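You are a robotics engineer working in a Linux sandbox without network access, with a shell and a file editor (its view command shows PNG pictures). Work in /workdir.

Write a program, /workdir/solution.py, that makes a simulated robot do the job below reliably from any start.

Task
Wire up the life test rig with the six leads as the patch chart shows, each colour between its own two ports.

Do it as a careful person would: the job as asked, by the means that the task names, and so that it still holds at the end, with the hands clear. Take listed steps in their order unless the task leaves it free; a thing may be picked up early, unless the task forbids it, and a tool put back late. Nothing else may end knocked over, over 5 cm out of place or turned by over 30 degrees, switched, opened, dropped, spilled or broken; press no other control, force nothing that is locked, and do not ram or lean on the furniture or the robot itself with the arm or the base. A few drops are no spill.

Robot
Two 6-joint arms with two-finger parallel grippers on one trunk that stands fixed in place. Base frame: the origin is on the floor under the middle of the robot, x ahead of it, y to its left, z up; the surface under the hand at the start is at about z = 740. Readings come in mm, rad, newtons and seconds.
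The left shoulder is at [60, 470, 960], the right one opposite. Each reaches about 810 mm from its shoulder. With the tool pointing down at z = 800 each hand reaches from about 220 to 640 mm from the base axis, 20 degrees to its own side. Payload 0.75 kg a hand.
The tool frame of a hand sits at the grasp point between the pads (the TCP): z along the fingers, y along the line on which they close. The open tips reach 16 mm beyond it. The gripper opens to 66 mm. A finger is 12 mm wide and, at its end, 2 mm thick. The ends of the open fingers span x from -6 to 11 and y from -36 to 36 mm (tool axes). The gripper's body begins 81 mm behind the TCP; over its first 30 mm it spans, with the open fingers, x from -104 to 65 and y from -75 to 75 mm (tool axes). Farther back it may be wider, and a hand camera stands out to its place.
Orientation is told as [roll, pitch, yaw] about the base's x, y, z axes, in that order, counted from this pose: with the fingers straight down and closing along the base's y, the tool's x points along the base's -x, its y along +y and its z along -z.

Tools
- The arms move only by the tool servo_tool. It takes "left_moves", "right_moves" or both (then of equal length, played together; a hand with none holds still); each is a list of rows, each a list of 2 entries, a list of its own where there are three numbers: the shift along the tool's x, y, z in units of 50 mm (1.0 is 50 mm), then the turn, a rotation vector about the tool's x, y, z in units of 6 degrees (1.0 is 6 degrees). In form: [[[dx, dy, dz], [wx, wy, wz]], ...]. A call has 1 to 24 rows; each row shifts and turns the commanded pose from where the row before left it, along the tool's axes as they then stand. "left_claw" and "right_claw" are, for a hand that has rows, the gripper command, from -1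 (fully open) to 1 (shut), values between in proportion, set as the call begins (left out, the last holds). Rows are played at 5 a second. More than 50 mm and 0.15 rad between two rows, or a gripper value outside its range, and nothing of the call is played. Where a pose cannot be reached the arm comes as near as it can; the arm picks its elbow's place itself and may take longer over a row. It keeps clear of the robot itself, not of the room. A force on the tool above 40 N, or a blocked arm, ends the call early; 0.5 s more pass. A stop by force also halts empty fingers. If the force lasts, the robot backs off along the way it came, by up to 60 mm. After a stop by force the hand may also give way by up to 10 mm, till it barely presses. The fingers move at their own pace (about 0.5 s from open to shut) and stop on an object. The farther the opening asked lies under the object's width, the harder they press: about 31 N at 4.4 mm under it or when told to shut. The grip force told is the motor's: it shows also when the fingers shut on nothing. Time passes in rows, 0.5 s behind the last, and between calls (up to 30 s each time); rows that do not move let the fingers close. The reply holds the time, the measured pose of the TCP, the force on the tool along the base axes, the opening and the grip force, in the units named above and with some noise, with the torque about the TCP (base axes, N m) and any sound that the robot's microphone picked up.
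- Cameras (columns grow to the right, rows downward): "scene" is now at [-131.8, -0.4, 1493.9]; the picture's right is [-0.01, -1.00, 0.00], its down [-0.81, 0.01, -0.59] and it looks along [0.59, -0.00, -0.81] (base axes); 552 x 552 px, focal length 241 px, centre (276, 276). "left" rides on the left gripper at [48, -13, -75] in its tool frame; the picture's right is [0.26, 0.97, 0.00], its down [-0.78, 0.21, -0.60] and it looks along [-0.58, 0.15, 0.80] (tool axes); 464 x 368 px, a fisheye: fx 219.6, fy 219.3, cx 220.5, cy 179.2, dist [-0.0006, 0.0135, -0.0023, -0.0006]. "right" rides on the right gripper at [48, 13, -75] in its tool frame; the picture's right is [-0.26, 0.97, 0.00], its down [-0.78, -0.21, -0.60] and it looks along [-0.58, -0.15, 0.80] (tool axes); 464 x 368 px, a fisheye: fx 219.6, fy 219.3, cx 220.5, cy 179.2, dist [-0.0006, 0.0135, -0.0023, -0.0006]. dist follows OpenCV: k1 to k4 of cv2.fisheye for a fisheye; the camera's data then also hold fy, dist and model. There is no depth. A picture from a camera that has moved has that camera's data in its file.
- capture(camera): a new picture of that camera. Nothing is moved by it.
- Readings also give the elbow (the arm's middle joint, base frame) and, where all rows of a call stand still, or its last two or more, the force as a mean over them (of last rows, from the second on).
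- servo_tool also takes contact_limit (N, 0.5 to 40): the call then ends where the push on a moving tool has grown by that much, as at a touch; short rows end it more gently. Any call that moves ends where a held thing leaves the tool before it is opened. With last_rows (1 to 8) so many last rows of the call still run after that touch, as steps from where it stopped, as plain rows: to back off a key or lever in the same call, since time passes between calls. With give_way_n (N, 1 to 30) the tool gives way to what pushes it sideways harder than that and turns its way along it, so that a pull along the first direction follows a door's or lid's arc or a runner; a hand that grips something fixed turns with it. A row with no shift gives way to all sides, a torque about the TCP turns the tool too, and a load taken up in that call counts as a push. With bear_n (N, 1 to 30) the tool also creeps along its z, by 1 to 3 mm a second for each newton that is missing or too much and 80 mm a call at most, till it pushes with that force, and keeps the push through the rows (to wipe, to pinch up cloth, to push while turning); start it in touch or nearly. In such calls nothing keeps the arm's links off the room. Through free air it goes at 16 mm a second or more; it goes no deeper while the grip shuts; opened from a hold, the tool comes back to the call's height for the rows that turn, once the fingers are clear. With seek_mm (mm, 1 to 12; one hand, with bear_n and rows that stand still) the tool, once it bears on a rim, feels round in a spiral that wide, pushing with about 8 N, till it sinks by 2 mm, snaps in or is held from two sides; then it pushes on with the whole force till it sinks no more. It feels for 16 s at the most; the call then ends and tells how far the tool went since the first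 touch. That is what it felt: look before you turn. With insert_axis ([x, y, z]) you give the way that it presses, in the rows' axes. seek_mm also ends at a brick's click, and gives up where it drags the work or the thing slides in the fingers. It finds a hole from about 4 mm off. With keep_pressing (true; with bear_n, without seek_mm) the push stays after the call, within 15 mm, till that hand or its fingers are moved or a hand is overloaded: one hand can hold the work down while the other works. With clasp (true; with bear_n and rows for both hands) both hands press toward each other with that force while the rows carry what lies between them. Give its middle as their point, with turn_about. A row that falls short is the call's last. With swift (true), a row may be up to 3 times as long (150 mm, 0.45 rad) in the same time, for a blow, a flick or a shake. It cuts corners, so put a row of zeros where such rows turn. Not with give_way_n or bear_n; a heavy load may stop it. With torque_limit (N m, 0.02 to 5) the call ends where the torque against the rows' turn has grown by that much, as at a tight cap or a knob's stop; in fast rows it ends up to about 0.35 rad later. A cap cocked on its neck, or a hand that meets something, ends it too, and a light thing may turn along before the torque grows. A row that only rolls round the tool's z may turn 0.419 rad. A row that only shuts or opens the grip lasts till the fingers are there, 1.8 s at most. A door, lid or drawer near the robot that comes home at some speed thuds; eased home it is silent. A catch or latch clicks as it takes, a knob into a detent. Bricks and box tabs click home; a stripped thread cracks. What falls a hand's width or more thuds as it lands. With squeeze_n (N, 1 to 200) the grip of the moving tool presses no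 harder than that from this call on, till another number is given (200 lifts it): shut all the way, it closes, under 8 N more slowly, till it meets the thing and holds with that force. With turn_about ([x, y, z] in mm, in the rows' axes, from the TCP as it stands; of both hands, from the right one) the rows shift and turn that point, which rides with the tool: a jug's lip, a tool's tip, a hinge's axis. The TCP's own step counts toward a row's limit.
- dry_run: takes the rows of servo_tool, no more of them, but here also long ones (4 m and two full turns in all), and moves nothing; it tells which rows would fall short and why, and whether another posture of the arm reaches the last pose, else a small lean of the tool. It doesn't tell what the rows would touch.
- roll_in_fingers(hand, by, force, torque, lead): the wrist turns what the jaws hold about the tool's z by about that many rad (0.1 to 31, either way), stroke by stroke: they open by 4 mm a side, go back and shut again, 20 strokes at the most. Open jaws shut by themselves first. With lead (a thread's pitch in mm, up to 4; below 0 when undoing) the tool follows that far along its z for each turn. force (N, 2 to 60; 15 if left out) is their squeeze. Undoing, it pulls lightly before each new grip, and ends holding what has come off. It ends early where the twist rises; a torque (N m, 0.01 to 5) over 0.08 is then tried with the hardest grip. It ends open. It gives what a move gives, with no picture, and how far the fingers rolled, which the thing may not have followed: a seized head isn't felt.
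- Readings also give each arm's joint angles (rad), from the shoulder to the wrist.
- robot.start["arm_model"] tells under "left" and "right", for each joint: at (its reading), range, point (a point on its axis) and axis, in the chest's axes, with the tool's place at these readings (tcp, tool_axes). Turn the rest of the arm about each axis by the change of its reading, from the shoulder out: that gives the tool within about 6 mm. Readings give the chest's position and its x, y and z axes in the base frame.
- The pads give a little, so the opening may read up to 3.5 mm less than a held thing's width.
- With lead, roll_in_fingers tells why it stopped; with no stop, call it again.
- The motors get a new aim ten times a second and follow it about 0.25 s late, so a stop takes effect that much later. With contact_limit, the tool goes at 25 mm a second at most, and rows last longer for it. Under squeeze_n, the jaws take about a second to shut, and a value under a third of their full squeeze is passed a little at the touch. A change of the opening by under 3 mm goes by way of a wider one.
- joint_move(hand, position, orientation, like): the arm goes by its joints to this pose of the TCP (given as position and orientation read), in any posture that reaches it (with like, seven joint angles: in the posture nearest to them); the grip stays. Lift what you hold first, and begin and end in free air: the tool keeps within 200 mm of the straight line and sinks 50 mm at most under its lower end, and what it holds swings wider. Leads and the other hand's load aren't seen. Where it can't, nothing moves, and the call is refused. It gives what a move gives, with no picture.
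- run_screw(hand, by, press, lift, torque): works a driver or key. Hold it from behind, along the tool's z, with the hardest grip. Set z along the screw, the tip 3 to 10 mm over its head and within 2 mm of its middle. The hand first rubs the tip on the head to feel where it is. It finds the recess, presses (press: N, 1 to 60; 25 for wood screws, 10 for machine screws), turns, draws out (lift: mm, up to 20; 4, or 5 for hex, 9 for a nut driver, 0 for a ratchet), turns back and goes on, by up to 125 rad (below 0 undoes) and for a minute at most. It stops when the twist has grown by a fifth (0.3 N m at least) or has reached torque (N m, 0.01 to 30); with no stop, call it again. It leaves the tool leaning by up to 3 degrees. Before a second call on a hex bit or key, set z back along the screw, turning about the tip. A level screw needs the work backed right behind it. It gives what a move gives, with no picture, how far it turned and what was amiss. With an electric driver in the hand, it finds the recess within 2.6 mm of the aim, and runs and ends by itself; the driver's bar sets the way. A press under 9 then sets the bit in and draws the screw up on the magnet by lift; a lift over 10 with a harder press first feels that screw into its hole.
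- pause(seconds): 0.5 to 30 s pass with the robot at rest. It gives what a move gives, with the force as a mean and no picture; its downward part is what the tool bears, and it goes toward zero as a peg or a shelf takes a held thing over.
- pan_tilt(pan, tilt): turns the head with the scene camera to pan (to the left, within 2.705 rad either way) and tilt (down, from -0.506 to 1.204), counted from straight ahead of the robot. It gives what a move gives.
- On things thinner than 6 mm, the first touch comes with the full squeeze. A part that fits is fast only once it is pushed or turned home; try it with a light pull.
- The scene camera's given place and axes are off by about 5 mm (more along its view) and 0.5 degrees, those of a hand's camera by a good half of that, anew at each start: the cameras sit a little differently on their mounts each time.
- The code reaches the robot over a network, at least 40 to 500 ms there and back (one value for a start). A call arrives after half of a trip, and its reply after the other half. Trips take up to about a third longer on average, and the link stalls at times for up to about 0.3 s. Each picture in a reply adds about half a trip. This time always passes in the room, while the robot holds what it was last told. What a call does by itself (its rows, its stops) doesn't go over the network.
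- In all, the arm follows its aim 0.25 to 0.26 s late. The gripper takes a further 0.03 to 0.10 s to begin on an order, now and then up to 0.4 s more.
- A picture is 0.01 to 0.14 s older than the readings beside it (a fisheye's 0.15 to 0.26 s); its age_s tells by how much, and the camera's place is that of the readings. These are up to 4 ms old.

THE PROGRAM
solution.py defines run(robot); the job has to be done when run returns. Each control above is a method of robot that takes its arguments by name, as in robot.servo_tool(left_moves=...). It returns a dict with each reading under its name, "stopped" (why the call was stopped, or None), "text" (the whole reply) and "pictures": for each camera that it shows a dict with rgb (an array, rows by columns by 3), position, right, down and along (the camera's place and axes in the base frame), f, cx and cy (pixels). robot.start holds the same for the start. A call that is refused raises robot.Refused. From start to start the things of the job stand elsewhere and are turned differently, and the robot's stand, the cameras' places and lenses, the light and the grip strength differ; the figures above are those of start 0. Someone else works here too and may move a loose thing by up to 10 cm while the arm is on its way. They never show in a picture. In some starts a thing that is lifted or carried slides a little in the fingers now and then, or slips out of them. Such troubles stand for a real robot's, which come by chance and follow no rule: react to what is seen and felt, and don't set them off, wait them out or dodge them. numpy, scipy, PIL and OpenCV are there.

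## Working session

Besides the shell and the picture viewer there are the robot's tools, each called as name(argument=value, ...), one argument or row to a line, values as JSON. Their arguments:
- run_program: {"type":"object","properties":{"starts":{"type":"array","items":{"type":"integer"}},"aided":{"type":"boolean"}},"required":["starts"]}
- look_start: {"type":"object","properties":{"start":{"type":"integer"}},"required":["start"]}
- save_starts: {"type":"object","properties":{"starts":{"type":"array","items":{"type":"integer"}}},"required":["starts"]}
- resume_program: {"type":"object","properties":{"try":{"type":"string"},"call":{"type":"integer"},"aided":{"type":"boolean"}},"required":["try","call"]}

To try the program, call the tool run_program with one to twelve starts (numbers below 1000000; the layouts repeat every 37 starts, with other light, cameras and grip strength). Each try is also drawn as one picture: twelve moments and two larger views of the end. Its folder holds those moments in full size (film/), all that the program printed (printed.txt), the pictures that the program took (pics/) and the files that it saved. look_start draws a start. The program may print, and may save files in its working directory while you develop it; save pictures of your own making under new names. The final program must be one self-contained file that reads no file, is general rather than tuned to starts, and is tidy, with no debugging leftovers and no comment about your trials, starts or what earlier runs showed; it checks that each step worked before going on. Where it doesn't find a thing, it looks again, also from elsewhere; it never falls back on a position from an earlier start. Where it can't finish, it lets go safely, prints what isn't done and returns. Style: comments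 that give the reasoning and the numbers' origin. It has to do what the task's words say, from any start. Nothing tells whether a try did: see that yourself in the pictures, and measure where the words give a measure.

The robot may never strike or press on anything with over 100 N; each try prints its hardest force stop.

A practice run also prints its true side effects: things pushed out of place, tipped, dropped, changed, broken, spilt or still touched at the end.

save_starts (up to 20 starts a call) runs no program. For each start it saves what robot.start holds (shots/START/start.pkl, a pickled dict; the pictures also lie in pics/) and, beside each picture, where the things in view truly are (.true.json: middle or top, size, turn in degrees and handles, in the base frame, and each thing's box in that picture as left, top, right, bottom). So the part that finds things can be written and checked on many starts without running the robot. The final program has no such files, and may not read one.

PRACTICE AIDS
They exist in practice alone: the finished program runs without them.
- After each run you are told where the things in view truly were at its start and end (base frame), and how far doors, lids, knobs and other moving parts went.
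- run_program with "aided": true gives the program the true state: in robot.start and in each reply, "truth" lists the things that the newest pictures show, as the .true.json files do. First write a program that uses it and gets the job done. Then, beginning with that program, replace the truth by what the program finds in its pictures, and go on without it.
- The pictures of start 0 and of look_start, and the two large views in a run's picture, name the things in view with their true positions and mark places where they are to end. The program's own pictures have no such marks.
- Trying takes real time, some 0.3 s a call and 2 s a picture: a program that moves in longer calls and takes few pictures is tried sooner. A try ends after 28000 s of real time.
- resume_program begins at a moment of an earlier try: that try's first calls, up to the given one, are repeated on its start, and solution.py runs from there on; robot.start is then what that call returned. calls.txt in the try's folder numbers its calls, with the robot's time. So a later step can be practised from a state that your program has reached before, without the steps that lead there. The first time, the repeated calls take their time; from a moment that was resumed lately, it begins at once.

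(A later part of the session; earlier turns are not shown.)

```bash
cd /workdir && cat src/k_job.py
```

```text
# ---------------------------------------------------------------------------
# The job. A lead is lifted whole by one plug, so that it comes free of the
# others, and let down where its second plug will be easy to take. Its rear
# port is served first and each box by the arm on its side: then no hand has to
# reach under or over a cable that is already in.
# ---------------------------------------------------------------------------
CABLE = 400.0
LEAD_LENGTH = 480.0  # from the middle of one plug to the tip of the other
STRAIGHT = 150.0  # so much cable is laid straight behind a plug, which it would turn otherwise
TETHER = 270.0  # how far from a seated plug its twin is carried or laid, so that the cable stays slack
WIDTH = 490.0  # so far to either side of the rig's middle the leads lie; other people's things lie beyond
# Heights of a shaking hand, row by row: down, a rest, and up as fast as swift rows go (150 mm each).
JERK = (40, -80, -190, -300, -300, -300, -160, -20, 120, 170)
TILTS = np.radians([10, -10, 25, -25, 37, -37])  # for grasps that only carry a plug


class Job:
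    def __init__(self, cell):
        self.cell, self.bench, self.arms = cell, cell.bench, cell.arms
        self.ground = None  # the bench as the head camera last saw it
        self.shunned = []  # places at which a plug could not be taken, each with the grasp that failed
        self.tried = []  # places at which the present lead has been laid
        self.vain = []  # places at which a hand has looked and found nothing
        self.middle = np.mean([box.pose[1] for box in self.bench.boxes])

    def sockets(self, colour, filled):
        return [s for s in self.bench.sockets if s.colour == colour and s.filled == filled]

    def room(self, places):
        return np.min([box.distance(places) for box in self.bench.boxes], axis=0)

    def shunning(self, places, more=()):
        return sum(norm(places - place, axis=-1) < 25 for place in [*(place for place, _ in self.shunned), *more])

    def failures(self, plug, grasp):
        return sum(norm(place - plug.place) < 25 and failed.way == grasp.way for place, failed in self.shunned)

    def whole(self, view):
        """All of the bench that the arms reach, in a picture of the head camera."""
        return Ground(view, (450, 30), (260, 600), self.bench.solids)

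    def floor(self):
        """A grid of the places on the bench where leads may be put."""
        near, far = self.cell.front + 40, self.bench.chart[0] - 40
        return level_grid(((near + far) / 2, self.middle), ((far - near) / 2, WIDTH - 70), TABLE + THICK / 2, 20.0)

    def on_floor(self, values, places):
        """Values given on that grid, at any places; beyond it they rise by 10 for each mm."""
        cells = (self.floor()[0, 0, :2] - places[..., :2]) / 20
        within = np.clip(cells, 0, np.subtract(values.shape, 1))
        return ndimage.map_coordinates(values, np.moveaxis(within, -1, 0), order=1) + 200 * norm(cells - within, axis=-1)

    # ---- which port, by which arm ----

    def course(self, colour):
        """The lead's empty sockets in the order in which they are served, each with its arm: the one on
        the side of the lead's rear box (of the narrower, if it has two), wherever that reaches."""
        front, *rear = sorted(self.bench.boxes, key=lambda box: box.pose[0])
        home = min((s.box for s in self.bench.sockets if s.colour == colour), key=lambda box: (box is front, box.size[1]))
        arms = self.arms if home.pose[1] == max(box.pose[1] for box in rear) else self.arms[::-1]
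        course = []
        for socket in sorted(self.sockets(colour, False), key=lambda s: (s.box is front, norm(s.place - arms[0].shoulder))):
            able = [arm for arm in arms if upright_posture(self.bench, arm, socket) is not None]
            if not able:
                raise Trouble("no arm reaches the port")
            course.append((socket, able[0]))
        return course

    def order(self):
        """The leads from the middle of the rear row outward, so that each hand works away from its finished cables."""
        rear = sorted(self.bench.boxes, key=lambda box: box.pose[0])[1:]
        middle = np.mean([box.pose[1] for box in rear])
        ends = {}
        for socket in self.bench.sockets:
            ends.setdefault(socket.colour, []).extend([socket.place[1] - middle] * (socket.box in rear))
        return sorted(ends, key=lambda colour: (len(ends[colour]) < 2, sum(ends[colour]) > 0, abs(sum(ends[colour]))))

    # ---- finding a plug ----

    def credit(self, plug):
        """How surely a match is a plug. A lone plug scores over 0.8 from close by and one in a heap over 0.6,
        but other people's parts score up to 0.7."""
        return plug.score - 0.2 * (abs(plug.place[1] - self.middle) > WIDTH) - (self.room(plug.place) < 0)

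    def inspect(self, colour, place, arms):
        """The plugs of a colour round a place, as a hand sees them from close by, and that ground.
        After a look in vain the next is from another side, since glare or a cable may have hidden the plug."""
        count = sum(norm(place - other) < 40 for other in self.vain)
        for pitch, arm in itertools.product((*np.roll((10, -5, -20), count // 2), -35), arms):
            q = self.cell.vantage(arm, place, 215, (pitch,), np.roll((0, 40, -40), count))
            if q is not None:
                self.cell.travel(arm, q, opening=66)
                tag("inspect")
                ground = Ground(arm.look(), place, (85, 85), self.bench.solids + [Fingers(arm)])
                plugs = ground.plugs(colour)
                note("inspect", arm.side, place, [(p.place[:2], p.angle, p.score) for p in plugs])
                plugs = [plug for plug in plugs if self.credit(plug) > 0.6]
                self.vain += [place] * (not plugs)
                return plugs, ground
        return [], None

    def search(self, colour, hint):
        """Give the plugs of a colour, one close look after another."""
        if hint and not self.cell.jolted:
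            yield self.inspect(colour, *hint)
        self.ground = self.whole(self.cell.overview())
        candidates, tried = [plug for plug in self.ground.plugs(colour) if self.credit(plug) > 0], []
        note("scene", colour, [(p.place[:2], p.angle, p.score) for p in candidates[:5]])
        for candidate in sorted(candidates, key=lambda plug: 0.05 * self.shunning(plug.place) - self.credit(plug)):
            near = all(norm(candidate.place - s.place) < CABLE for s in self.sockets(colour, True))
            if near and len(tried) < 4 and all(norm(candidate.place - place) > 50 for place in tried):
                tried.append(candidate.place)
                yield self.inspect(colour, candidate.place, sorted(self.arms, key=lambda arm: norm(arm.shoulder - candidate.place)))

    # ---- planning ----

    def givers(self, plug):
        """The grasps in which a plug can be lifted at all, with a cost for leaning and for having little to spare."""
        pose = [plug.place], [plug.angle]
        for skews in ((0,), (0.35, -0.35), (0.7, -0.7)):
            grasps = [Grasp(*way) for way in itertools.product(self.arms, (0, np.pi), TILTS, skews)]
            grasps = [grasp for grasp in grasps if grasp.possible(self.bench, *pose, SPARE / 3, 0)[0]]
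            if grasps:
                break
        return {grasp: 40 * abs(grasp.tilt) + 250 * (not grasp.possible(self.bench, *pose)[0]) + 400 * self.failures(plug, grasp)
                for grasp in grasps}

    def poses(self):
        """All ways for a plug to lie on the bench: a grid of places and angles."""
        grid, angles = self.floor(), np.arange(-np.pi, np.pi, np.pi / 12)
        return np.repeat(grid[:, :, None], len(angles), 2), np.broadcast_to(angles, (*grid.shape[:2], len(angles)))

    def chances(self, grasps, places, turns, wanted, caution=1.5):
        """How likely one of these grasps will take a plug that is meant to lie so, for the `wanted` ones. When
        a plug is let go, the cable shifts it by some 6 mm and turns it by a third of a radian."""
        fits, wanted = np.zeros(turns.shape, bool), ndimage.maximum_filter(wanted, (3, 3, 7), mode=("nearest", "nearest", "wrap"))
        for grasp in grasps:
            untried = wanted & ~fits
            fits[untried] = grasp.possible(self.bench, places[untried], turns[untried], SPARE / 2, 4)
        return ndimage.gaussian_filter(fits * 1.0, np.multiply((0.45, 0.45, 1.2), caution), mode=("nearest", "nearest", "wrap"))

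    def staging(self, plug, givers, taker):
        """Where to lay a plug so that the taker can bring it to a port, or at least can lift it if it could not
        so far. Gives the cost, the grasp for carrying it there and the plug as it is to lie (infinite, None, None if there is no way)."""
        best = np.inf, None, None
        if not givers:
            return best
        places, turns = self.poses()
        tips = places + (BODY / 2 + PIN) * heading(turns)
        room = np.minimum(self.room(places), self.room(tips))
        free = (room > 18) & (tips[..., 0] > self.cell.front + 25)
        free &= np.any([norm(places - arm.shoulder, axis=-1) < 750 for arm in {grasp.arm for grasp in givers}], axis=0)
        cost = (2 * np.maximum(55 - room, 0) + 0.1 * norm(places - plug.place, axis=-1)
                + 900 * self.ground.clutter(places, 20, plug.colour) + 300 * self.shunning(places, self.tried))
        # A cable that is plugged in turns its other plug about half way back to pointing away from the port.
        anchors, aims = self.sockets(plug.colour, True), turns
        for anchor in anchors:
            apart, astray = norm(places - anchor.place, axis=-1), wrap(turns - bearing(places - anchor.place))
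            free &= apart < CABLE - 60
            cost += 400 * astray ** 2 + 4 * np.maximum(apart - TETHER - 20, 0)
            aims = turns + np.clip(astray, -0.6, 0.6)
        chances = self.chances([Grasp(taker)], places, turns, free)
        if all(grasp.arm is not taker for grasp in givers):
            lifts = [Grasp(taker, turn, tilt) for tilt in TILTS for turn in (0, np.pi)]
            chances = np.maximum(chances, 0.65 * self.chances(lifts, places, turns, free, 1))
        free &= chances > 0.05
        places, turns, cost = places[free], aims[free], (cost + 700 * (1 - chances))[free]
        trails = {arm: self.trails(plug.colour, arm, plug.place, places, turns)[0] for arm in {grasp.arm for grasp in givers} if not anchors}
        for grasp, awkward in givers.items():
            q, reached = grasp.arm.joints_for(*grasp.closed().pose(places, turns))
            if anchors:
                # Spinning the wrist twists the cable.
                total = cost + 6 * (q[:, 5] - (grasp.arm.q if self.cell.held else grasp.joints(plug, 0))[5]) ** 2
            else:
                total = cost + trails[grasp.arm]
            total = np.where(reached, total + awkward, np.inf)
            worth = np.argsort(total)[:min(600, np.sum(total < best[0]))]
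            fits = worth[grasp.closed().possible(self.bench, places[worth], turns[worth], room=8)]
            if len(fits):
                best = total[fits[0]], grasp, Plug(plug.colour, places[fits[0]], turns[fits[0]], 1.0)
        note("staging", best[0])
        return best

    def landing_costs(self, colour, arm, start):
        """For each place of the floor, how bad it is for letting down the second plug of a lead that hangs over `start`."""
        places = self.floor()
        reach = norm((places - arm.shoulder)[..., :2], axis=-1)
        # It swings and lands up to 4 cm off, and on its way it must not catch on a box.
        passing = np.min([self.room(start + (places - start) * t) for t in np.linspace(0.2, 1, 9)], axis=0)
        return (0.15 * np.maximum(75 - self.room(places), 0) ** 2 + 4 * np.maximum(self.cell.front + 75 - places[..., 0], 0)
                + 900 * self.ground.clutter(places, 25, colour) + 2 * np.maximum(-passing, 0) + 5 * np.maximum(reach - 610, 0))

    def landing_for_port(self, colour, arm, start, socket, taker):
        """Where the second plug is best left while the first goes into a socket, for the taker to fetch it."""
        places, turns = self.poses()
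        out = (places[:, :, 0] - socket.place) * [1, 1, 0]
        outward = np.abs(wrap(turns - bearing(out)[..., None])) <= np.pi / 24
        cost = 700 * (1 - (self.chances([Grasp(taker)], places, turns, outward) * outward).max(-1))
        # From the hand over the port, the cable reaches 280 mm along the bench.
        cost += 9 * np.maximum(norm(out, axis=-1) - 280, 0) + 1.5 * np.maximum(250 - norm(out, axis=-1), 0)
        # The cable is to run neither under the hand nor over another box.
        back = bearing(-arm.pose(upright_posture(self.bench, arm, socket))[1][:, 2])
        cost += 200 * np.maximum(0.9 - np.abs(wrap(bearing(out) - back)), 0)
        for t in (0.4, 0.6, 0.8):
            cost += 25 * sum(box.distance(socket.place + t * out) < 0 for box in self.bench.boxes if box is not socket.box)
        # It touches down a little farther out, and is drawn straight from there.
        costs, touches = self.landing_costs(colour, arm, start), places[:, :, 0] + 45 * unit(out)
        best = np.unravel_index((cost + (costs + self.on_floor(costs, touches)) / 2).argmin(), cost.shape)
        return places[best][0], touches[best]

    def trails(self, colour, arm, start, places, turns):
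        """For plugs that are to lie so, the cost of the best way to lay out the cable, and where the second plug
        then lands. All of the cable is laid out, since slack curls into loops; it may bend once."""
        bends, short = np.array(list(itertools.product(np.arange(-1.6, 1.61, 0.2), (0, 40, 80)))).T
        bend = (places - STRAIGHT * heading(turns))[:, None]
        ends = bend - (LEAD_LENGTH + 10 - STRAIGHT - short)[:, None] * heading(turns[:, None] + bends)
        cost = self.on_floor(self.landing_costs(colour, arm, start), ends) + 50 * bends ** 2 + 0.03 * short ** 2
        floor = self.floor()
        under = 50 * np.clip(1 - self.room(floor) / 15, 0, 4) + 150 * self.ground.clutter(floor, 12, colour)
        for points in [bend + t * (places[:, None] - bend) for t in (0.3, 0.6)] + [bend + t * (ends - bend) for t in np.arange(0, 1, 0.2)]:
            # A cable may lie nearer to the bench's edge than a plug.
            cost += self.on_floor(under, points + np.clip(floor[-1, 0, 0] - points[..., :1], 0, 25) * [1, 0, 0])
        return cost.min(1), ends[np.arange(len(ends)), cost.argmin(1)]

    def plan(self, plugs, ground, taker):
        """Choose a plug and a grasp. Gives them with the plug as it is to be laid first, or with None to go straight on."""
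        options = []
        for plug in plugs:
            beside = plug.place + corners((-12, -4, 4), (-13, -9, 0, 9, 13), (0,)) @ rot_z(plug.angle).T
            cost = 3 * (1 - self.credit(plug)) + 5 * ground.clutter(beside, 2, plug.colour).mean() + 0.8 * self.shunning(plug.place)
< truncated lines 231-263 >
..., gaps, crowded = np.arange(8, 28.0), [], False
        for side in (1, -1):
            beside = plug.place + corners((-14, -8, -2, 4), side * across, (0,)) @ rot_z(plug.angle).T
            taken = ground.clutter(beside, 0.8).reshape(4, -1)
            # What is 7 mm wide is no cable.
            wide = np.lib.stride_tricks.sliding_window_view(np.sort(taken, axis=0)[-2] > 0.5, 7).all(1)
            gaps.append(across[wide.argmax()] - THICK / 2 if wide.any() else np.inf)
            crowded |= taken[:, 2:7].max() > 0.5
        return np.array(gaps), crowded

    def reach_down(self, grasp, plug, earlier):
        """Set the fingertips down on either side of a plug, each in the middle of the room that it has there;
        where a finger hides that room, the gaps seen `earlier` count. Gives the plug as last seen, the
        fingertips' height, and whether something else lies between them."""
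        arm, doubted = grasp.arm, self.shunning(plug.place) > 1
        # The fingers come down to about 1.7 mm sideways, and a narrow gap may take several tries.
        dithers = [0, 1.5, -1.5, 0.5]
        for _ in range(6):
            self.cell.travel(arm, grasp.joints(plug, HOVER), opening=grasp.jaws)
            tag("hover")
            ground = Ground(arm.look(), plug.place, (22, 22), self.bench.solids + [Fingers(arm)])
            seen = [match for match in ground.plugs(plug.colour, plug) if match.score > 0.52]
            note("hover", [(((p.place - plug.place) @ rot_z(plug.angle))[:2], wrap(p.angle - plug.angle), p.score) for p in seen])
            # Glare can hide a plug from so close; if it was found here twice, the fingers will tell.
            if not seen and not doubted:
                raise Trouble("the plug is gone")
            before, plug = plug, min(seen or [plug], key=lambda other: norm(other.place - plug.place))
            if not grasp.possible(self.bench, [plug.place], [plug.angle], 0, -3)[0]:
                raise Trouble("the plug lies otherwise than it seemed")
            if norm(plug.place - before.place) > 12 or abs(wrap(plug.angle - before.angle)) > 0.25:
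                earlier = np.inf
                continue
            gaps, crowded = self.neighbours(ground, plug)
            left, right = np.clip(np.where(np.isinf(gaps), earlier, gaps) / 2 - 0.7, 0.3, (JAWS - THICK) / 2)
            note("gaps", gaps, earlier, crowded)
            aim = plug.shifted(0, (left - right) / 2 + dithers.pop(0))
            height = self.touch_down(grasp, aim, grasp.jaws if grasp.skew else THICK + left + right)
            # The bench's height is known to 3 mm; a cable is 4 mm thick, and another plug 13.
            if height < 8.5:
                return plug, height, crowded
            arm.move(grasp.joints(aim, HOVER), step=15)
            if not dithers:
                break
        raise Trouble("the fingers do not get down beside the plug")

    def pick(self, grasp, plug, ground):
        """Take a plug that was seen on this ground. Gives the grip, or None if it will do for carrying only."""
        arm = grasp.arm
        self.shunned.append((plug.place, grasp))
        plug, height, crowded = self.reach_down(grasp, plug, self.neighbours(ground, plug)[0])
        arm.play([arm.aim], opening=0)
        # The pads give by 1 mm on a plug. On its edge it is 4 mm wider, and so it is with a cable beside
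        # it; that is left lying if the fingers close higher up.
        wide = arm.reading("opening") >= 14
        if wide and crowded:
            arm.play([arm.aim], opening=grasp.jaws)
            arm.move(grasp.joints(plug, 14), step=15)
            arm.move(grasp.joints(plug, height + 5), step=5)
            arm.play([arm.aim], opening=0)
        width, grip = arm.reading("opening"), grasp.grip(plug, *arm.pose(), wide)
        if not 10 < width < 18.5:
            arm.play([arm.aim], opening=grasp.jaws)
            arm.move(grasp.joints(plug, HOVER), step=15)
            raise Trouble(f"the fingers closed to {width} mm, not on a plug")
        self.shunned.pop()
        self.cell.held = grasp.closed()
        self.cell.travel(arm, grasp.joints(plug, HOVER))
        if not grasp.for_plugging or height > 5 or wide and crowded:
            return None
        tag("grip", grip)
        first = grip.tip.copy()  # DEV
        grip.take(arm.look(), *arm.pose())
        grip.on_edge = arm.reading("opening") >= 14
        contrast = grip.measure((5, 3.5), 0.45, 14)
        note("grip", first, grip.tip, grip.lean - LEAN, contrast, width)
        return grip

    def hang(self, place, goal):
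        """Hold the lead up so that its second plug hangs 6 cm over a place. The cable keeps some of every bend
        and twist, so the tail points down as far as it can without a turn on the way to the joint angles `goal`.
        Gives the bench as the head camera then sees it."""
        grasp = self.cell.held
        arm, out = grasp.arm, unit((place - grasp.arm.shoulder) * [1, 1, 0])
        *angles, astray = np.array(list(itertools.product(bearing(out) + np.arange(-1.5, 1.6, 0.3), np.pi - np.arange(0.5, 1.6, 0.2),
                                                          np.arange(-3, 3.1, 0.25), (-120, -80, -40, 0, 40, 80)))).T
        axes = Rotation.from_euler("ZYZ", np.transpose(angles)).as_matrix()
        tail = -axes @ grasp.axes[0]
        level, rise = tail * [1, 1, 0], 1 + tail[:, 2:]
        # The stiff cable bows out from the tail, the wider and the longer the more that points up.
        tcp = place * [1, 1, 0] + astray[:, None] * out - 35 * rise * unit(level) - 15 * level + (TABLE + LEAD_LENGTH + 55 - 45 * rise) * UP
        q, reached = arm.joints_for(tcp, axes, SPARE / 2)
        reached &= (norm((tcp - HAND * axes[..., 2] - arm.shoulder)[:, :2], axis=1) > 130) & (q[:, 4] > 0.5)
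        twist = np.arccos(np.clip(axes[..., 1] @ arm.pose(goal)[1][:, 1], -1, 1))
        cost = np.arccos(np.clip(-tail[:, 2], -1, 1)) ** 2 + 3 * twist ** 2 + 0.15 * np.sum((q - goal) ** 2, 1) + (astray / 25) ** 2
        if not reached.any():
            raise Trouble("the lead cannot be lifted here")
        best = np.where(reached, cost, np.inf).argmin()
        note("hang", q[best], "tail", tail[best], "twist", twist[best], astray[best])
        self.cell.travel(arm, q[best])
        tag("hang")
        return self.whole(self.cell.head_picture())

    def burdened(self, colour, before, after):
        """Whether another lead has come along with the hanging one, from one picture to the next."""
        below = np.linspace(TABLE * UP, (TABLE + 250) * UP, 8) + self.cell.held.arm.pose()[0] * [1, 1, 0]
        near = norm(after.grid[:, :, None] - after.view.on_level(after.view.pixels(below), TABLE), axis=-1).min(-1) < 130
        # The hand itself is black.
        others = {s.colour for s in self.bench.sockets if not s.filled} - {colour, "black"}
        new = [after.evidence[other] - 1.5 * cv2.dilate(before.evidence[other], np.ones((7, 7))) for other in others]
        area = max([np.sum(near & (image > 0.3)) for image in new], default=0) * after.step ** 2
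        note("RIDER" if area > 400 else "rider", area)
        # A lead covers 2500 mm^2 or more of the picture; moving shadows and glints make up to 250.
        return area > 400

    def shake(self, goal):
        """Leads that lay woven wind round each other when one is lifted. Over an open place, let them sink on
        to the bench and jerk the held one up: each jerk strips the other some way down. Gives the last picture."""
        arm, floor = self.cell.held.arm, self.floor()
        room = np.min([self.room(floor), floor[..., 0] - self.cell.front, WIDTH + 50 - np.abs(floor[..., 1] - self.middle)], axis=0)
        cost = 0.3 * np.abs(norm((floor - arm.shoulder)[..., :2], axis=-1) - 380) - np.minimum(room, 170)
        self.hang(floor.reshape(-1, 3)[cost.argmin()], goal)
        tcp = arm.pose()[0]
        way = [arm.passing(arm.q, tcp + height * UP) for height in JERK]
        way = [arm.aim + q - arm.q for q in way if q is not None]
        if way and self.cell.room(arm, way, 16) > 20:
            arm.play(way * 6 + way[-1:] * 3, swift=True)
        tag("shaken")
        return self.whole(self.cell.head_picture())

    def paying_out(self, colour, start, landing, end, goal):
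        """Lift the whole lead where it lies and carry it over a landing place. Gives the way on to above
        `end`, along which the second plug touches down and the cable is laid out."""
        way, last = unit((end - landing) * [1, 1, 0]), norm((end - landing)[:2])
        before = self.hang(start, goal)
        for left in reversed(range(6)):
            after = self.hang(landing - 25 * way, goal)
            if not left or not self.burdened(colour, before, after):
                break
            before = self.shake(goal)
        tcp = self.cell.held.arm.pose()[0]
        bow, taut = (tcp - landing + 25 * way) * [1, 1, 0], tcp[2] - TABLE - 70
        lengths = np.linspace(25, last, 4)[:, None]
        heights = np.minimum(np.sqrt(np.maximum(taut ** 2 - lengths ** 2, 0)) - 25, LEAD_LENGTH + 80 - lengths)
        return list(landing + lengths * way + bow * (1 - lengths / last) + UP * np.maximum(heights, CRUISE - TABLE))

    @staticmethod
    def arch(anchor, places):
        """These places, raised on to an arch over the lead's seated plug. Carried along it, the
        cable is lifted clear and cannot catch on the boxes or the other plugs."""
        heights = np.sqrt(np.maximum(TETHER ** 2 - norm((places - anchor.place)[:, :2], axis=1) ** 2, 0))
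        return list(places * [1, 1, 0] + UP * np.maximum(anchor.place[2] + BODY + heights, CRUISE)[:, None])

    def overhead(self, anchor, end, beyond=0.0):
        """The way along that arch, if a box lies between. By going `beyond` the end, the slack falls away from the arm."""
        arm = self.cell.held.arm
        aside = np.cross(UP, unit((end - anchor.place) * [1, 1, 0]))
        places = np.linspace(arm.pose()[0], end + beyond * aside * np.sign(aside @ (end - arm.shoulder)), 6)[1:]
        return self.arch(anchor, places) if self.room(places).min() < 20 else []

    def lay(self, laid):
        grasp = self.cell.held
        arm, anchors, start = grasp.arm, self.sockets(laid.colour, True), grasp.arm.pose()[0]
        again = any(norm((place - start)[:2]) < 100 for place in self.tried)
        self.tried.append(laid.place)
        if anchors and again:
            # The plug has not stayed as it was laid; its cable may have caught round a corner.
            ends = np.array([start, laid.place, laid.place]) - anchors[0].place
            via = self.arch(anchors[0], anchors[0].place + ends * [[0.7], [0.3], [0.7]])
        elif anchors:
            via = self.overhead(anchors[0], laid.place)[:-1]
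        else:
            landing = self.trails(laid.colour, arm, start, laid.place[None], np.array([laid.angle]))[1][0]
            note("land at", landing)
            via = self.paying_out(laid.colour, start, landing, laid.shifted(-STRAIGHT, 0).place, grasp.joints(laid, HOVER))
        # Coming in along the pin draws the cable straight, so that it does not turn the plug afterwards.
        behind = laid.shifted(-45, 0)
        first = behind if grasp.possible(self.bench, [behind.place], [behind.angle], room=12)[0] else laid
        self.cell.travel(arm, grasp.joints(first, HOVER), via=via)
        self.touch_down(grasp, laid)
        arm.play([arm.aim], opening=JAWS)
        self.cell.held = None
        arm.move(grasp.joints(laid, HOVER), step=15)
        tag("laid")  # DEV
        self.cell.link.capture("scene")  # DEV

    def lay_ready(self, colour, taker):
        """Lay the held plug where the taker can grip it afresh. Gives where to look for it."""
        grasp = self.cell.held
        laid = self.staging(Plug(colour, grasp.arm.pose()[0], 0.0, 1.0), {grasp: 0}, taker)[2]
        if not laid:
            raise Trouble("no room to lay the plug")
        note("lay", laid.place[:2], laid.angle)
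        self.lay(laid)
        return laid.place, [taker, grasp.arm]

    def let_go(self, colour):
        """Free the hand after trouble. Gives where to look for the plug, if it was laid down in good order."""
        for _ in range(2):
            if self.cell.held and self.cell.held.arm.reading("opening") > 8:
                try:
                    return self.lay_ready(colour, self.cell.held.arm)
                except Trouble as trouble:
                    note("TROUBLE laying", trouble)
        if self.cell.held:
            arm, self.cell.held = self.cell.held.arm, None
            arm.play([arm.rest()], opening=JAWS)
        return None

    # ---- the whole ----

    def advance(self, colour, hint):
        """Plug in one plug of a lead, or lay it ready. Gives where to look next, if that is known."""
        for plugs, ground in self.search(colour, hint):
            (socket, taker), *later = self.course(colour)
            plan = self.plan(plugs, ground, taker)
            if plan:
                break
        else:
            raise Trouble("no plug to be had")
        plug, grasp, laid = plan
        note("plan", str(socket), grasp.arm.side, plug.place[:2], plug.angle, grasp.tilt, grasp.skew, laid and (laid.place[:2], laid.angle, taker.side))
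        grip = self.pick(grasp, plug, ground)
        if laid:
            self.lay(laid)
            return laid.place, [taker, grasp.arm]
        if not grip:
            return self.lay_ready(colour, taker)
        insertion = Insertion(self.cell, taker, socket, grip)
        note("insert", insertion.posture)
        if later:
            place, landing = self.landing_for_port(colour, taker, plug.place, socket, later[0][1])
            note("land at", landing, place)
            via, hint = self.paying_out(colour, plug.place, landing, socket.place, insertion.posture), (place, [later[0][1], taker])
        else:
            via, hint = self.overhead(self.sockets(colour, True)[0], socket.place, 55), None
        insertion.approach(via)
        insertion.run()
        return hint

    def wire(self, colour):
        hint, troubles = None, 0
        self.shunned, self.tried = [], []
        for _ in range(12):
            if not self.sockets(colour, False) or troubles > 4:
                return
            note("==", colour)
            try:
                hint = self.advance(colour, hint)
            except Trouble as trouble:
                note("TROUBLE", trouble)
                troubles += 1
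                hint = self.let_go(colour)

    def work(self):
        """Wire all leads. One that gives trouble waits till the others are out of its way."""
        for _ in range(3):
            for colour in self.order():
                self.wire(colour)
            with contextlib.suppress(Trouble):
                self.cell.overview()
                if all(socket.filled for socket in self.bench.sockets):
                    return
```

```bash
cd /workdir && cat src/b_arm.py src/i_cell.py
```

```text
# ---------------------------------------------------------------------------
# The arms: turn, shoulder, elbow, then a roll-pitch-roll wrist. Link lengths
# and ranges are those of robot.start["arm_model"].
# ---------------------------------------------------------------------------
UPPER_ARM, FOREARM, HAND = 305.9, 300.0, 199.7
CRANK = np.arctan2(60, 300)  # the elbow sits 60 mm off the upper arm's line
# The elbow is straight at 0.2 rad; near there its friction reads as a force that stops the arm.
LOWEST = np.array([-3.0, -1.75, 0.55, -2.9, 0.27, -3.02])
HIGHEST = np.array([3.0, 1.17, 3.05, 2.9, 2.16, 3.02])
# What a plan keeps clear of those limits, so that a closer look may still shift a pose by 15 mm.
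SPARE = np.array([0.1, 0.06, 0.18, 0.1, 0.07, 0.12])
# How far a joint's aim runs ahead of it when it turns backward and forward (friction and sag).
LEAD = np.array([[-3, -45, -10, -6, -6, -6], [3, -3, 2, 6, 6, 6]]) / 1000
STIFFNESS = np.array([130, 190, 400, 100, 130, 50.0])  # N m per rad, from how far pushed joints give
# Spread of what the readings get wrong: six joint zeros, the shoulder's place, and the camera's
# place and turn on its mount.
ARM_SPREAD = np.r_[0.01, 0.02, 0.03, 0.08, 0.05, 0.05, [3.0] * 3, [3.0] * 3, [0.007] * 3]


def chain(q):
    """The TCP (from the shoulder), the tool's axes, and each joint's place and axis."""
    turn = rot_z(q[0])
    elbow = turn @ rot_y(q[1] + CRANK)[:, 2] * UPPER_ARM
    fore = turn @ rot_y(q[1] + q[2])
    wrist = elbow + fore[:, 2] * FOREARM
    rolled = fore @ rot_z(q[3])
    axes = rolled @ rot_y(q[4]) @ rot_z(q[5])
    places = np.array([np.zeros(3), np.zeros(3), elbow, wrist, wrist, wrist])
    spins = np.array([UP, turn[:, 1], turn[:, 1], fore[:, 2], rolled[:, 1], axes[:, 2]])
    return wrist + axes[:, 2] * HAND, axes, places, spins


def posture(tcp, axes):
    """Joint angles for one or many tool poses (from the shoulder), wrist bent forward; NaN if out of reach."""
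    wrist = tcp - axes[..., 2] * HAND
    r = norm(wrist, axis=-1)
    r = np.where((r > 60) & (r < UPPER_ARM + FOREARM - 1), r, np.nan)
    lift = np.arccos((UPPER_ARM ** 2 + r * r - FOREARM ** 2) / (2 * UPPER_ARM * r))
    bend = np.arccos((r * r - UPPER_ARM ** 2 - FOREARM ** 2) / (2 * UPPER_ARM * FOREARM))
    turn, shoulder, elbow = bearing(wrist), np.arccos(wrist[..., 2] / r) - lift - CRANK, bend + CRANK
    pitch = (shoulder + elbow)[..., None]
    side, fore = heading(turn + np.pi / 2), np.sin(pitch) * heading(turn) + np.cos(pitch) * UP
    m = np.stack([np.cross(side, fore), side, fore], -2) @ axes
    return np.stack([turn, shoulder, elbow, bearing(m[..., 2]), np.arccos(np.clip(m[..., 2, 2], -1, 1)),
                     np.arctan2(m[..., 2, 1], -m[..., 2, 0])], -1)


class Trouble(Exception):
    """A step did not work out; the job goes on from a fresh look."""


class Link:
    """The robot, with its newest readings and a count of the snaps that it has heard."""

    def __init__(self, robot):
        self.robot, self.readings, self.snaps = robot, robot.start, 0

    def call(self, name, **arguments):
        try:
            reply = getattr(self.robot, name)(**arguments)
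        except self.robot.Refused as refusal:
            raise Trouble(f"the robot refused {name}: {refusal}") from None
        if "left_position" in reply:
            self.readings = reply
        self.snaps += any(line.startswith("heard") and "snap" in line for line in reply.get("text", "").splitlines())
        return reply

    def capture(self, camera):
        return self.call("capture", camera=camera)["pictures"][camera]


class Arm:
    """One arm. Joint angles are as read; poses are true ones, corrected by `error`."""

    def __init__(self, link, side):
        self.link, self.side = link, side
        self.sign = 1 if side == "right" else -1
        self.shoulder = np.add(link.readings["chest position"], link.readings["arm_model"][side]["point"][1])
        self.error = np.zeros(len(ARM_SPREAD))
        self.lead = LEAD.copy()
        self.update()
        self.aim = self.q.copy()
        self.adrift = False  # whether the robot's commanded pose may differ from `aim`

    def reading(self, name):
        return self.link.readings[f"{self.side}_{name}"]

    def update(self):
        """Take the joint angles from the readings, sharpened by the steadier reading of the pose."""
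        j = self.reading("joint angles")
        q = np.array([self.sign * j[0], j[1], j[3], self.sign * j[4], j[5], self.sign * j[6]])
        roll, pitch, yaw = self.reading("orientation")
        tcp, axes, places, spins = chain(q)
        jac = np.c_[np.cross(spins, tcp - places), HAND * spins].T
        miss = np.r_[self.reading("position") - self.shoulder - tcp, HAND * vector_of(tool_axes(yaw, pitch, roll) @ axes.T)]
        self.q = q + np.linalg.solve(jac.T @ jac + 50 ** 2 * np.eye(6), jac.T @ miss)

    def pose(self, q=None, error=None):
        error = self.error if error is None else error
        tcp, axes = chain((self.q if q is None else q) + error[:6])[:2]
        return self.shoulder + error[6:9] + tcp, axes

    def point(self, local, q=None):
        tcp, axes = self.pose(q)
        return tcp + np.asarray(local) @ axes.T

    def view(self, picture, q=None, error=None):
        """A picture of this hand's camera, from where the camera truly was."""
        q, error = self.q if q is None else q, self.error if error is None else error
        told, (told_tcp, told_axes), (tcp, axes) = View(picture), chain(q)[:2], self.pose(q, error)
        mount = (told.position - self.shoulder - told_tcp) @ told_axes + error[9:12]
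        return View(picture, tcp + axes @ mount, axes @ rot_of(error[12:]) @ told_axes.T @ told.axes)

    def look(self):
        # A picture can be 0.26 s older than the readings, so the arm must have come to rest.
        self.play([self.aim])
        return self.view(self.link.capture(self.side))

    def joints_for(self, tcp, axes, spare=SPARE):
        """Joint angles for one or many tool poses, and whether the arm reaches them."""
        q = posture(tcp - self.shoulder - self.error[6:9], axes) - self.error[:6]
        return q, np.all((q > LOWEST + spare) & (q < HIGHEST - spare), -1)

    def bring(self, q, local, place, along=None, toward=None, ease=(1, 1, 1, 0, 0, 0)):
        """Change q little, so that a point of the tool gets to a place, and its line `along` points
        `toward`. `ease` tells how freely each joint may take part. Near the stretched wrist, where
        the plugs go in, this stays tame while a full pose would spin the forearm."""
        q, ease = np.array(q, float), np.array(ease, float)
        for _ in range(12):
            tcp, axes, places, spins = chain(q + self.error[:6])
            point = tcp + axes @ local
            jac, miss = np.cross(spins, point - places).T, place - self.shoulder - self.error[6:9] - point
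            if along is not None:
                jac = np.r_[jac, 100 * np.cross(spins, axes @ along).T]
                miss = np.r_[miss, 100 * (toward - axes @ along)]
            jac = jac * ease
            step = ease * np.linalg.solve(jac.T @ jac + 9 * np.eye(6), jac.T @ miss)
            q += step * min(1, 0.3 / (np.abs(step).max() + 1e-9))
            if np.abs(step).max() < 1e-4:
                break
        return q

    def passing(self, q, place):
        """Joint angles like q with the TCP at a place, the wrist straightened as far as that needs; or None."""
        for bend in np.linspace(q[4], 0.4, 5):
            there = self.bring(np.r_[q[:4], bend, q[5]], np.zeros(3), place)
            if np.all((there > LOWEST) & (there < HIGHEST)) and norm(self.pose(there)[0] - place) < 5:
                return there
        return None

    def way(self, start, goal, step=30.0):
        """Joint angles from start to goal: the wrist turns evenly while the TCP goes straight."""
        a, b = self.pose(start)[0], self.pose(goal)[0]
        count = int(max(norm(b - a) / step, norm(goal - start) / 0.14)) + 1
        while True:
            way = [self.bring(start + (goal - start) * t, np.zeros(3), a + (b - a) * t) for t in np.arange(1, count) / count]
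            way = [q if q[2] > LOWEST[2] - 0.1 else start + (goal - start) * (i + 1) / count for i, q in enumerate(way)]
            if self.strain([start] + way + [goal]) < 1:
                return way + [goal]
            count += 1 + count // 5

    @staticmethod
    def rows(way):
        poses = [chain(q)[:2] for q in way]
        return [[list((p1 - p0) @ r0 / 50), list(vector_of(r0.T @ r1) / rad(6))]
                for (p0, r0), (p1, r1) in zip(poses, poses[1:])]

    def strain(self, way):
        """The longest row of a way, as a share of what is safe: 1 unit (50 mm) and 1.43 units (0.15 rad) are allowed."""
        return np.max(norm(self.rows(way), axis=2) / [0.95, 1.35])

    def play(self, way, opening=None, **options):
        """Aim at these joint angles in turn. Gives why the arm was stopped, or None."""
        allowed = 3 if options.get("swift") else 1
        way = [q for a, b in zip([self.aim, *way], way) for q in np.linspace(a, b, 2 + int((self.strain([a, b]) / allowed) ** 1.3))[1:]]
        if opening is not None:
            options[self.side + "_claw"] = 1 - opening / 33
        for first in range(0, len(way), 24):
            part = list(way[first:first + 24])
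            reply = self.link.call("servo_tool", **{self.side + "_moves": self.rows([self.aim] + part)}, **options)
            self.update()
            self.aim = np.array(self.q if reply["stopped"] else part[-1])
            self.adrift |= bool(reply["stopped"]) or "out of reach" in reply["text"]
            if reply["stopped"]:
                return reply["stopped"]
        return None

    def jump(self, q):
        """Go by the robot's own joint_move. Rows count from the commanded pose, which the robot
        does not tell; after this move it is known."""
        tcp, axes = chain(q)[:2]
        yaw, pitch, roll = Rotation.from_matrix(axes @ tool_axes(0)).as_euler("ZYX")
        stopped = self.link.call("joint_move", hand=self.side, position=list(self.shoulder + tcp), orientation=[roll, pitch, yaw],
                                 like=[self.sign * q[0], q[1], 0.0, q[2], self.sign * q[3], q[4], self.sign * q[5]])["stopped"]
        self.update()
        self.aim, self.adrift = np.array(self.q if stopped else q), False

    def move(self, *goals, step=30.0, **options):
        """Go through these joint angles; at the last, each joint is aimed beyond its goal by what
        friction holds back. Gives why the arm was stopped, or None."""
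        change = goals[-1] - ([self.q] + list(goals))[-2]
        side, joints = (change > 0).astype(int), np.arange(6)
        moving = (np.abs(change) > 0.0006) | (len(goals) > 1)
        aims = [self.aim] + [q + self.lead.mean(0) for q in goals[:-1]] + [np.where(moving, goals[-1] + self.lead[side, joints], self.aim)]
        stopped = self.play([q for a, b in zip(aims, aims[1:]) for q in self.way(a, b, step)], **options)
        if not stopped:
            moving &= np.abs(change) > 0.01 * (len(goals) > 1)
            seen = np.clip(self.aim - self.q, LEAD[side, joints] - 0.015, LEAD[side, joints] + 0.015)
            self.lead[side[moving], joints[moving]] = seen[moving]
        return stopped

    def pushing(self, q, local, force):
        """The aim at which the arm, standing at q, puts this force (N) on a point of the tool."""
        tcp, axes, places, spins = chain(q)
        return q + np.cross(spins, tcp + axes @ local - places) @ force / 1000 / STIFFNESS

    def rest(self):
        """Aim where the arm stands, so that it stops pressing on what it touches."""
        self.lead = LEAD.copy()
        reach = norm(chain(self.q)[0][:2])
        return self.q + [0, -0.02 * reach / 650, -0.004, 0, 0, 0]
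# ---------------------------------------------------------------------------
# Moving about, and getting to know the bench.
# ---------------------------------------------------------------------------
CRUISE = TABLE + 195  # the fingers pass over the arches of the leads that are in
HEAD_POSES = [(0.0, 0.94), (0.1, 1.04), (-0.1, 0.84), (-0.2, 1.0), (0.2, 0.88)]  # pan and tilt; the first shows the whole bench


class Cell:
    """The robot at its bench. One arm works at a time while the other is parked."""

    def __init__(self, link, boxes):
        self.link, self.bench = link, Bench(boxes)
        self.arms = [Arm(link, "left"), Arm(link, "right")]
        self.parked = set()
        self.head_shift = np.zeros(6)  # what the head camera's given pose is off by
        self.front = None  # x of the bench's front edge
        self.held = None  # the grasp in which a plug is held
        self.jolted = False  # whether something has happened that may have shifted a box

    def park_pose(self, arm):
        # Above and beside the leads: out of the other arm's way and out of the head camera's view.
        return arm.joints_for(np.array([290.0, -500.0 * arm.sign, 1020.0]), tool_axes(0))[0]

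    def park(self, arm):
        if arm not in self.parked:
            self.travel(arm, self.park_pose(arm))
            self.parked.add(arm)

    def raised(self, arm, q):
        tcp, axes = arm.pose(q)
        if tcp[2] > CRUISE - 10:
            return q
        above = np.r_[tcp[:2], CRUISE]
        straight, reached = arm.joints_for(above, axes, spare=0)
        return straight if reached and norm(straight - q) < 0.9 else arm.bring(q, np.zeros(3), above)

    def routes(self, arm, goal, via):
        """Ways to a goal, the best first: straight if it is near, else up, across and down; by nearer
        and higher places if the chart or the stand is in the way."""
        (a, a_axes), (b, b_axes) = arm.pose(), arm.pose(goal)
        up, down = self.raised(arm, arm.q), self.raised(arm, goal)
        detours = [[np.r_[min(a[0], b[0]) - back, (a[1] + b[1]) / 2, max(CRUISE + 30, (a[2] + b[2]) / 2)]] for back in (0, 90)]
        if not via and norm((a - b)[:2]) < 90 and norm(goal - arm.q) < 1.2 and min(a[2], b[2]) < TABLE + 80:
            yield [goal]
        for places in [via] * bool(via) + [[]] + detours:
            between = [arm.passing(q, place) for q, place in zip(np.linspace(up, down, len(places) + 2)[1:], places)]
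            route = [arm.q, up, *[q for q in between if q is not None], down, goal]
            yield [q for before, q in zip(route, route[1:]) if q is not before] or [goal]

    def room(self, arm, route, opening):
        """The least clearance of the hand on a route from where it stands."""
        way = [arm.q] + [q for a, b in zip([arm.q, *route], route) for q in arm.way(a, b, 45)]
        return self.bench.clearance(arm, *map(np.array, zip(*map(arm.pose, way))), opening).min()

    def travel(self, arm, goal, opening=None, via=()):
        for other in self.arms:
            if other is not arm:
                self.park(other)
        self.parked.discard(arm)
        width = int(max(arm.reading("opening"), opening or 0) / 4 + 1) * 4
        for dodge in ([-70, 0, 5], [-30, -70 * arm.sign, 5], [-30, 70 * arm.sign, 5], None):
            if arm.adrift:
                note("adrift")
                arm.move(self.raised(arm, arm.q))
                arm.jump(arm.q)
            start, best = arm.q, (-np.inf, None)
            enough = min(25, *[self.bench.clearance(arm, *arm.pose(q), width) - 3 for q in (start, goal)])
            for route in self.routes(arm, goal, list(via)):
                best = max(best, (self.room(arm, route, width), route), key=lambda option: option[0])
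                if best[0] >= enough:
                    break
            if best[0] < min(enough, 0):
                raise Trouble("no free way for the hand")
            stopped = arm.move(*best[1], step=32 if self.held else 44, opening=opening)
            if self.held and arm.reading("opening") < 8:
                raise Trouble("the plug slipped out of the fingers")
            if not stopped:
                # Friction and sag keep a joint within 0.05 rad of its aim.
                arm.adrift |= np.abs(arm.aim - arm.q - LEAD.mean(0)).max() > 0.06
                return
            note("travel stopped", stopped)
            # Most likely a cable has caught. Pulling on would drag a box, so go back, and slip out on the level.
            self.jolted = True
            passed = np.argmin([norm(arm.pose(q)[0] - arm.pose()[0]) for q in best[1]])
            arm.move(*best[1][:passed][::-1], start)
            if self.held or dodge is None:
                break
            tcp, axes = arm.pose()
            aside = arm.passing(arm.q, tcp + rot_z(bearing(tcp - arm.shoulder)) @ dodge)
            if aside is not None and self.room(arm, [aside], width) > min(enough, 2):
                arm.move(aside, step=15)
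        raise Trouble(stopped)

    def vantage(self, arm, target, distance, pitches, turns):
        """Joint angles from which the hand camera sees a place past its own fingers; None if there are none."""
        camera, sight = np.array([48, 13 * arm.sign, -75]), unit(np.array([-0.2, 0, 1]))
        for pitch, turn in itertools.product(pitches, turns):
            axes = tool_axes(bearing(target - arm.shoulder) - arm.sign * rad(turn), rad(pitch))
            tcp = target - axes @ (camera + distance * sight)
            q, reached = arm.joints_for(tcp, axes)
            if reached and self.bench.clearance(arm, tcp, axes, 68) > 25:
                return q
        return None

    def head_picture(self):
        return View(self.link.capture("scene")).moved(self.head_shift)

    def head_view(self):
        for arm in self.arms:
            self.park(arm)
        return self.head_picture()

    def overview(self):
        """A picture of the bench by the head camera. The boxes are measured anew if one has moved."""
        view = self.head_view()
        for box in self.bench.boxes:
            score, pose = spot_box(view, box, box.pose, (25, 25, 0.09))
            # A panel under its leads correlates by 0.4 to 0.6, and another box's panel nearly as well.
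            if score < 0.5:
                better, place = spot_box(view, box, box.pose, (150, 150, 0.51))
                note("wide", box.name, score, better, place - box.pose)
                if better > max(score + 0.1, 0.45) and all(other.distance(place) > 30 for other in self.bench.boxes if other is not box):
                    score, pose = better, place
            # From here it is placed to 3 mm and 0.04 rad.
            if score > 0.4 and (norm(pose[:2] - box.pose[:2]) > 7 or abs(pose[2] - box.pose[2]) > 0.07):
                note("MOVED", box.name, score, pose - box.pose)
                box.pose, self.jolted = pose, True
        if self.jolted:
            self.bench.rebuild()
            self.survey()
            view = self.head_view()
        return view

    def survey(self):
        """Place the boxes and both arms to a millimetre, from eight close looks."""
        bench, self.jolted = self.bench, False
        survey, (front, *rear) = Survey(bench.boxes, self.arms), sorted(bench.boxes, key=lambda box: box.pose[0])
        # The hand keeps above the arches of the leads.
        distance = 240 if any(socket.filled for socket in bench.sockets) else 200
        for arm in self.arms:
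            near, far = sorted(rear, key=lambda box: arm.sign * box.pose[1])
            middles = [box.to_base(np.zeros(3)) for box in (front, near, far)]
            for target, pitches, turns in ((middles[0], (10, 0, -10, -20, -30), (45, 30)), (middles[1], (-10, -20, -30), (-10, 0)),
                                           ((middles[1] + middles[2]) / 2, (-45, -55), (25, 35, 15)), (middles[0], (-45, -55), (-25, -35, 0, 25))):
                q = self.vantage(arm, target, distance, pitches, turns)
                if q is not None:
                    self.travel(arm, q, opening=66)
                    tag("survey")
                    located = locate(arm.look(), bench.boxes, 8, 0.08)
                    note("survey", located and len(located[1]))
                    if located:
                        survey.add(arm, *located)
                        survey.fit(5)
                        bench.audit(located[1])
        if len({sight[0] for sight in survey.sights}) < len(self.arms):
            raise Trouble("the hands do not see the boxes")
        survey.fit()
        shift = np.mean([box.pose for box in bench.boxes] - survey.first, axis=0)[:2]
        self.head_shift[:2] += shift
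        bench.chart[:2] += shift
        bench.rebuild()
        note("boxes", [box.pose for box in bench.boxes], "shift", self.head_shift[:2], [arm.error for arm in self.arms])

    def turn_head(self, pan, tilt):
        self.link.call("pan_tilt", pan=pan, tilt=tilt)
        self.link.call("pause", seconds=0.5)
        return self.head_view()

    def prepare(self):
        """Find the boxes and read the chart. Its letters are 4 pixels high, so the evidence of several
        poses of the head is added up till the reading is clear."""
        bench, missing, evidence = self.bench, list(self.bench.boxes), (0, 0)
        for arm in self.arms:
            arm.jump(self.park_pose(arm))
            self.parked.add(arm)
        for pose in HEAD_POSES:
            view = self.turn_head(*pose)
            # A bare panel correlates by 0.75 or more, the chart by 0.45.
            for box in list(missing):
                score, box.pose = spot_box(view, box)
                note(box.name, score, box.pose)
                if score > 0.6:
                    missing.remove(box)
            front, *rear = sorted(bench.boxes, key=lambda box: box.pose[0])
            score, chart = spot_chart(view, np.mean([box.pose for box in rear], axis=0))
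            if score > 0.35 and not missing:
                bench.chart = chart if bench.chart is None else bench.chart
                evidence = [a + b for a, b in zip(evidence, chart_evidence(view, chart, bench.boxes))]
                (bar_rows, bar_lead), (port_rows, port_lead) = map(best_match, evidence)
                note("chart", score, chart, bar_lead, port_lead, port_rows)
                if min(bar_lead, port_lead) > 0.25:
                    break
        if bench.chart is None:
            raise Trouble("the boxes and the chart are not to be seen")
        colours = dict(zip(bar_rows, BARS))
        for socket, row in zip(bench.sockets, port_rows):
            socket.colour = colours[row]
        self.front = front_edge(self.turn_head(*HEAD_POSES[0]), front.pose[0] - 75)
        note("front", self.front)
        bench.rebuild()
        self.survey()
```

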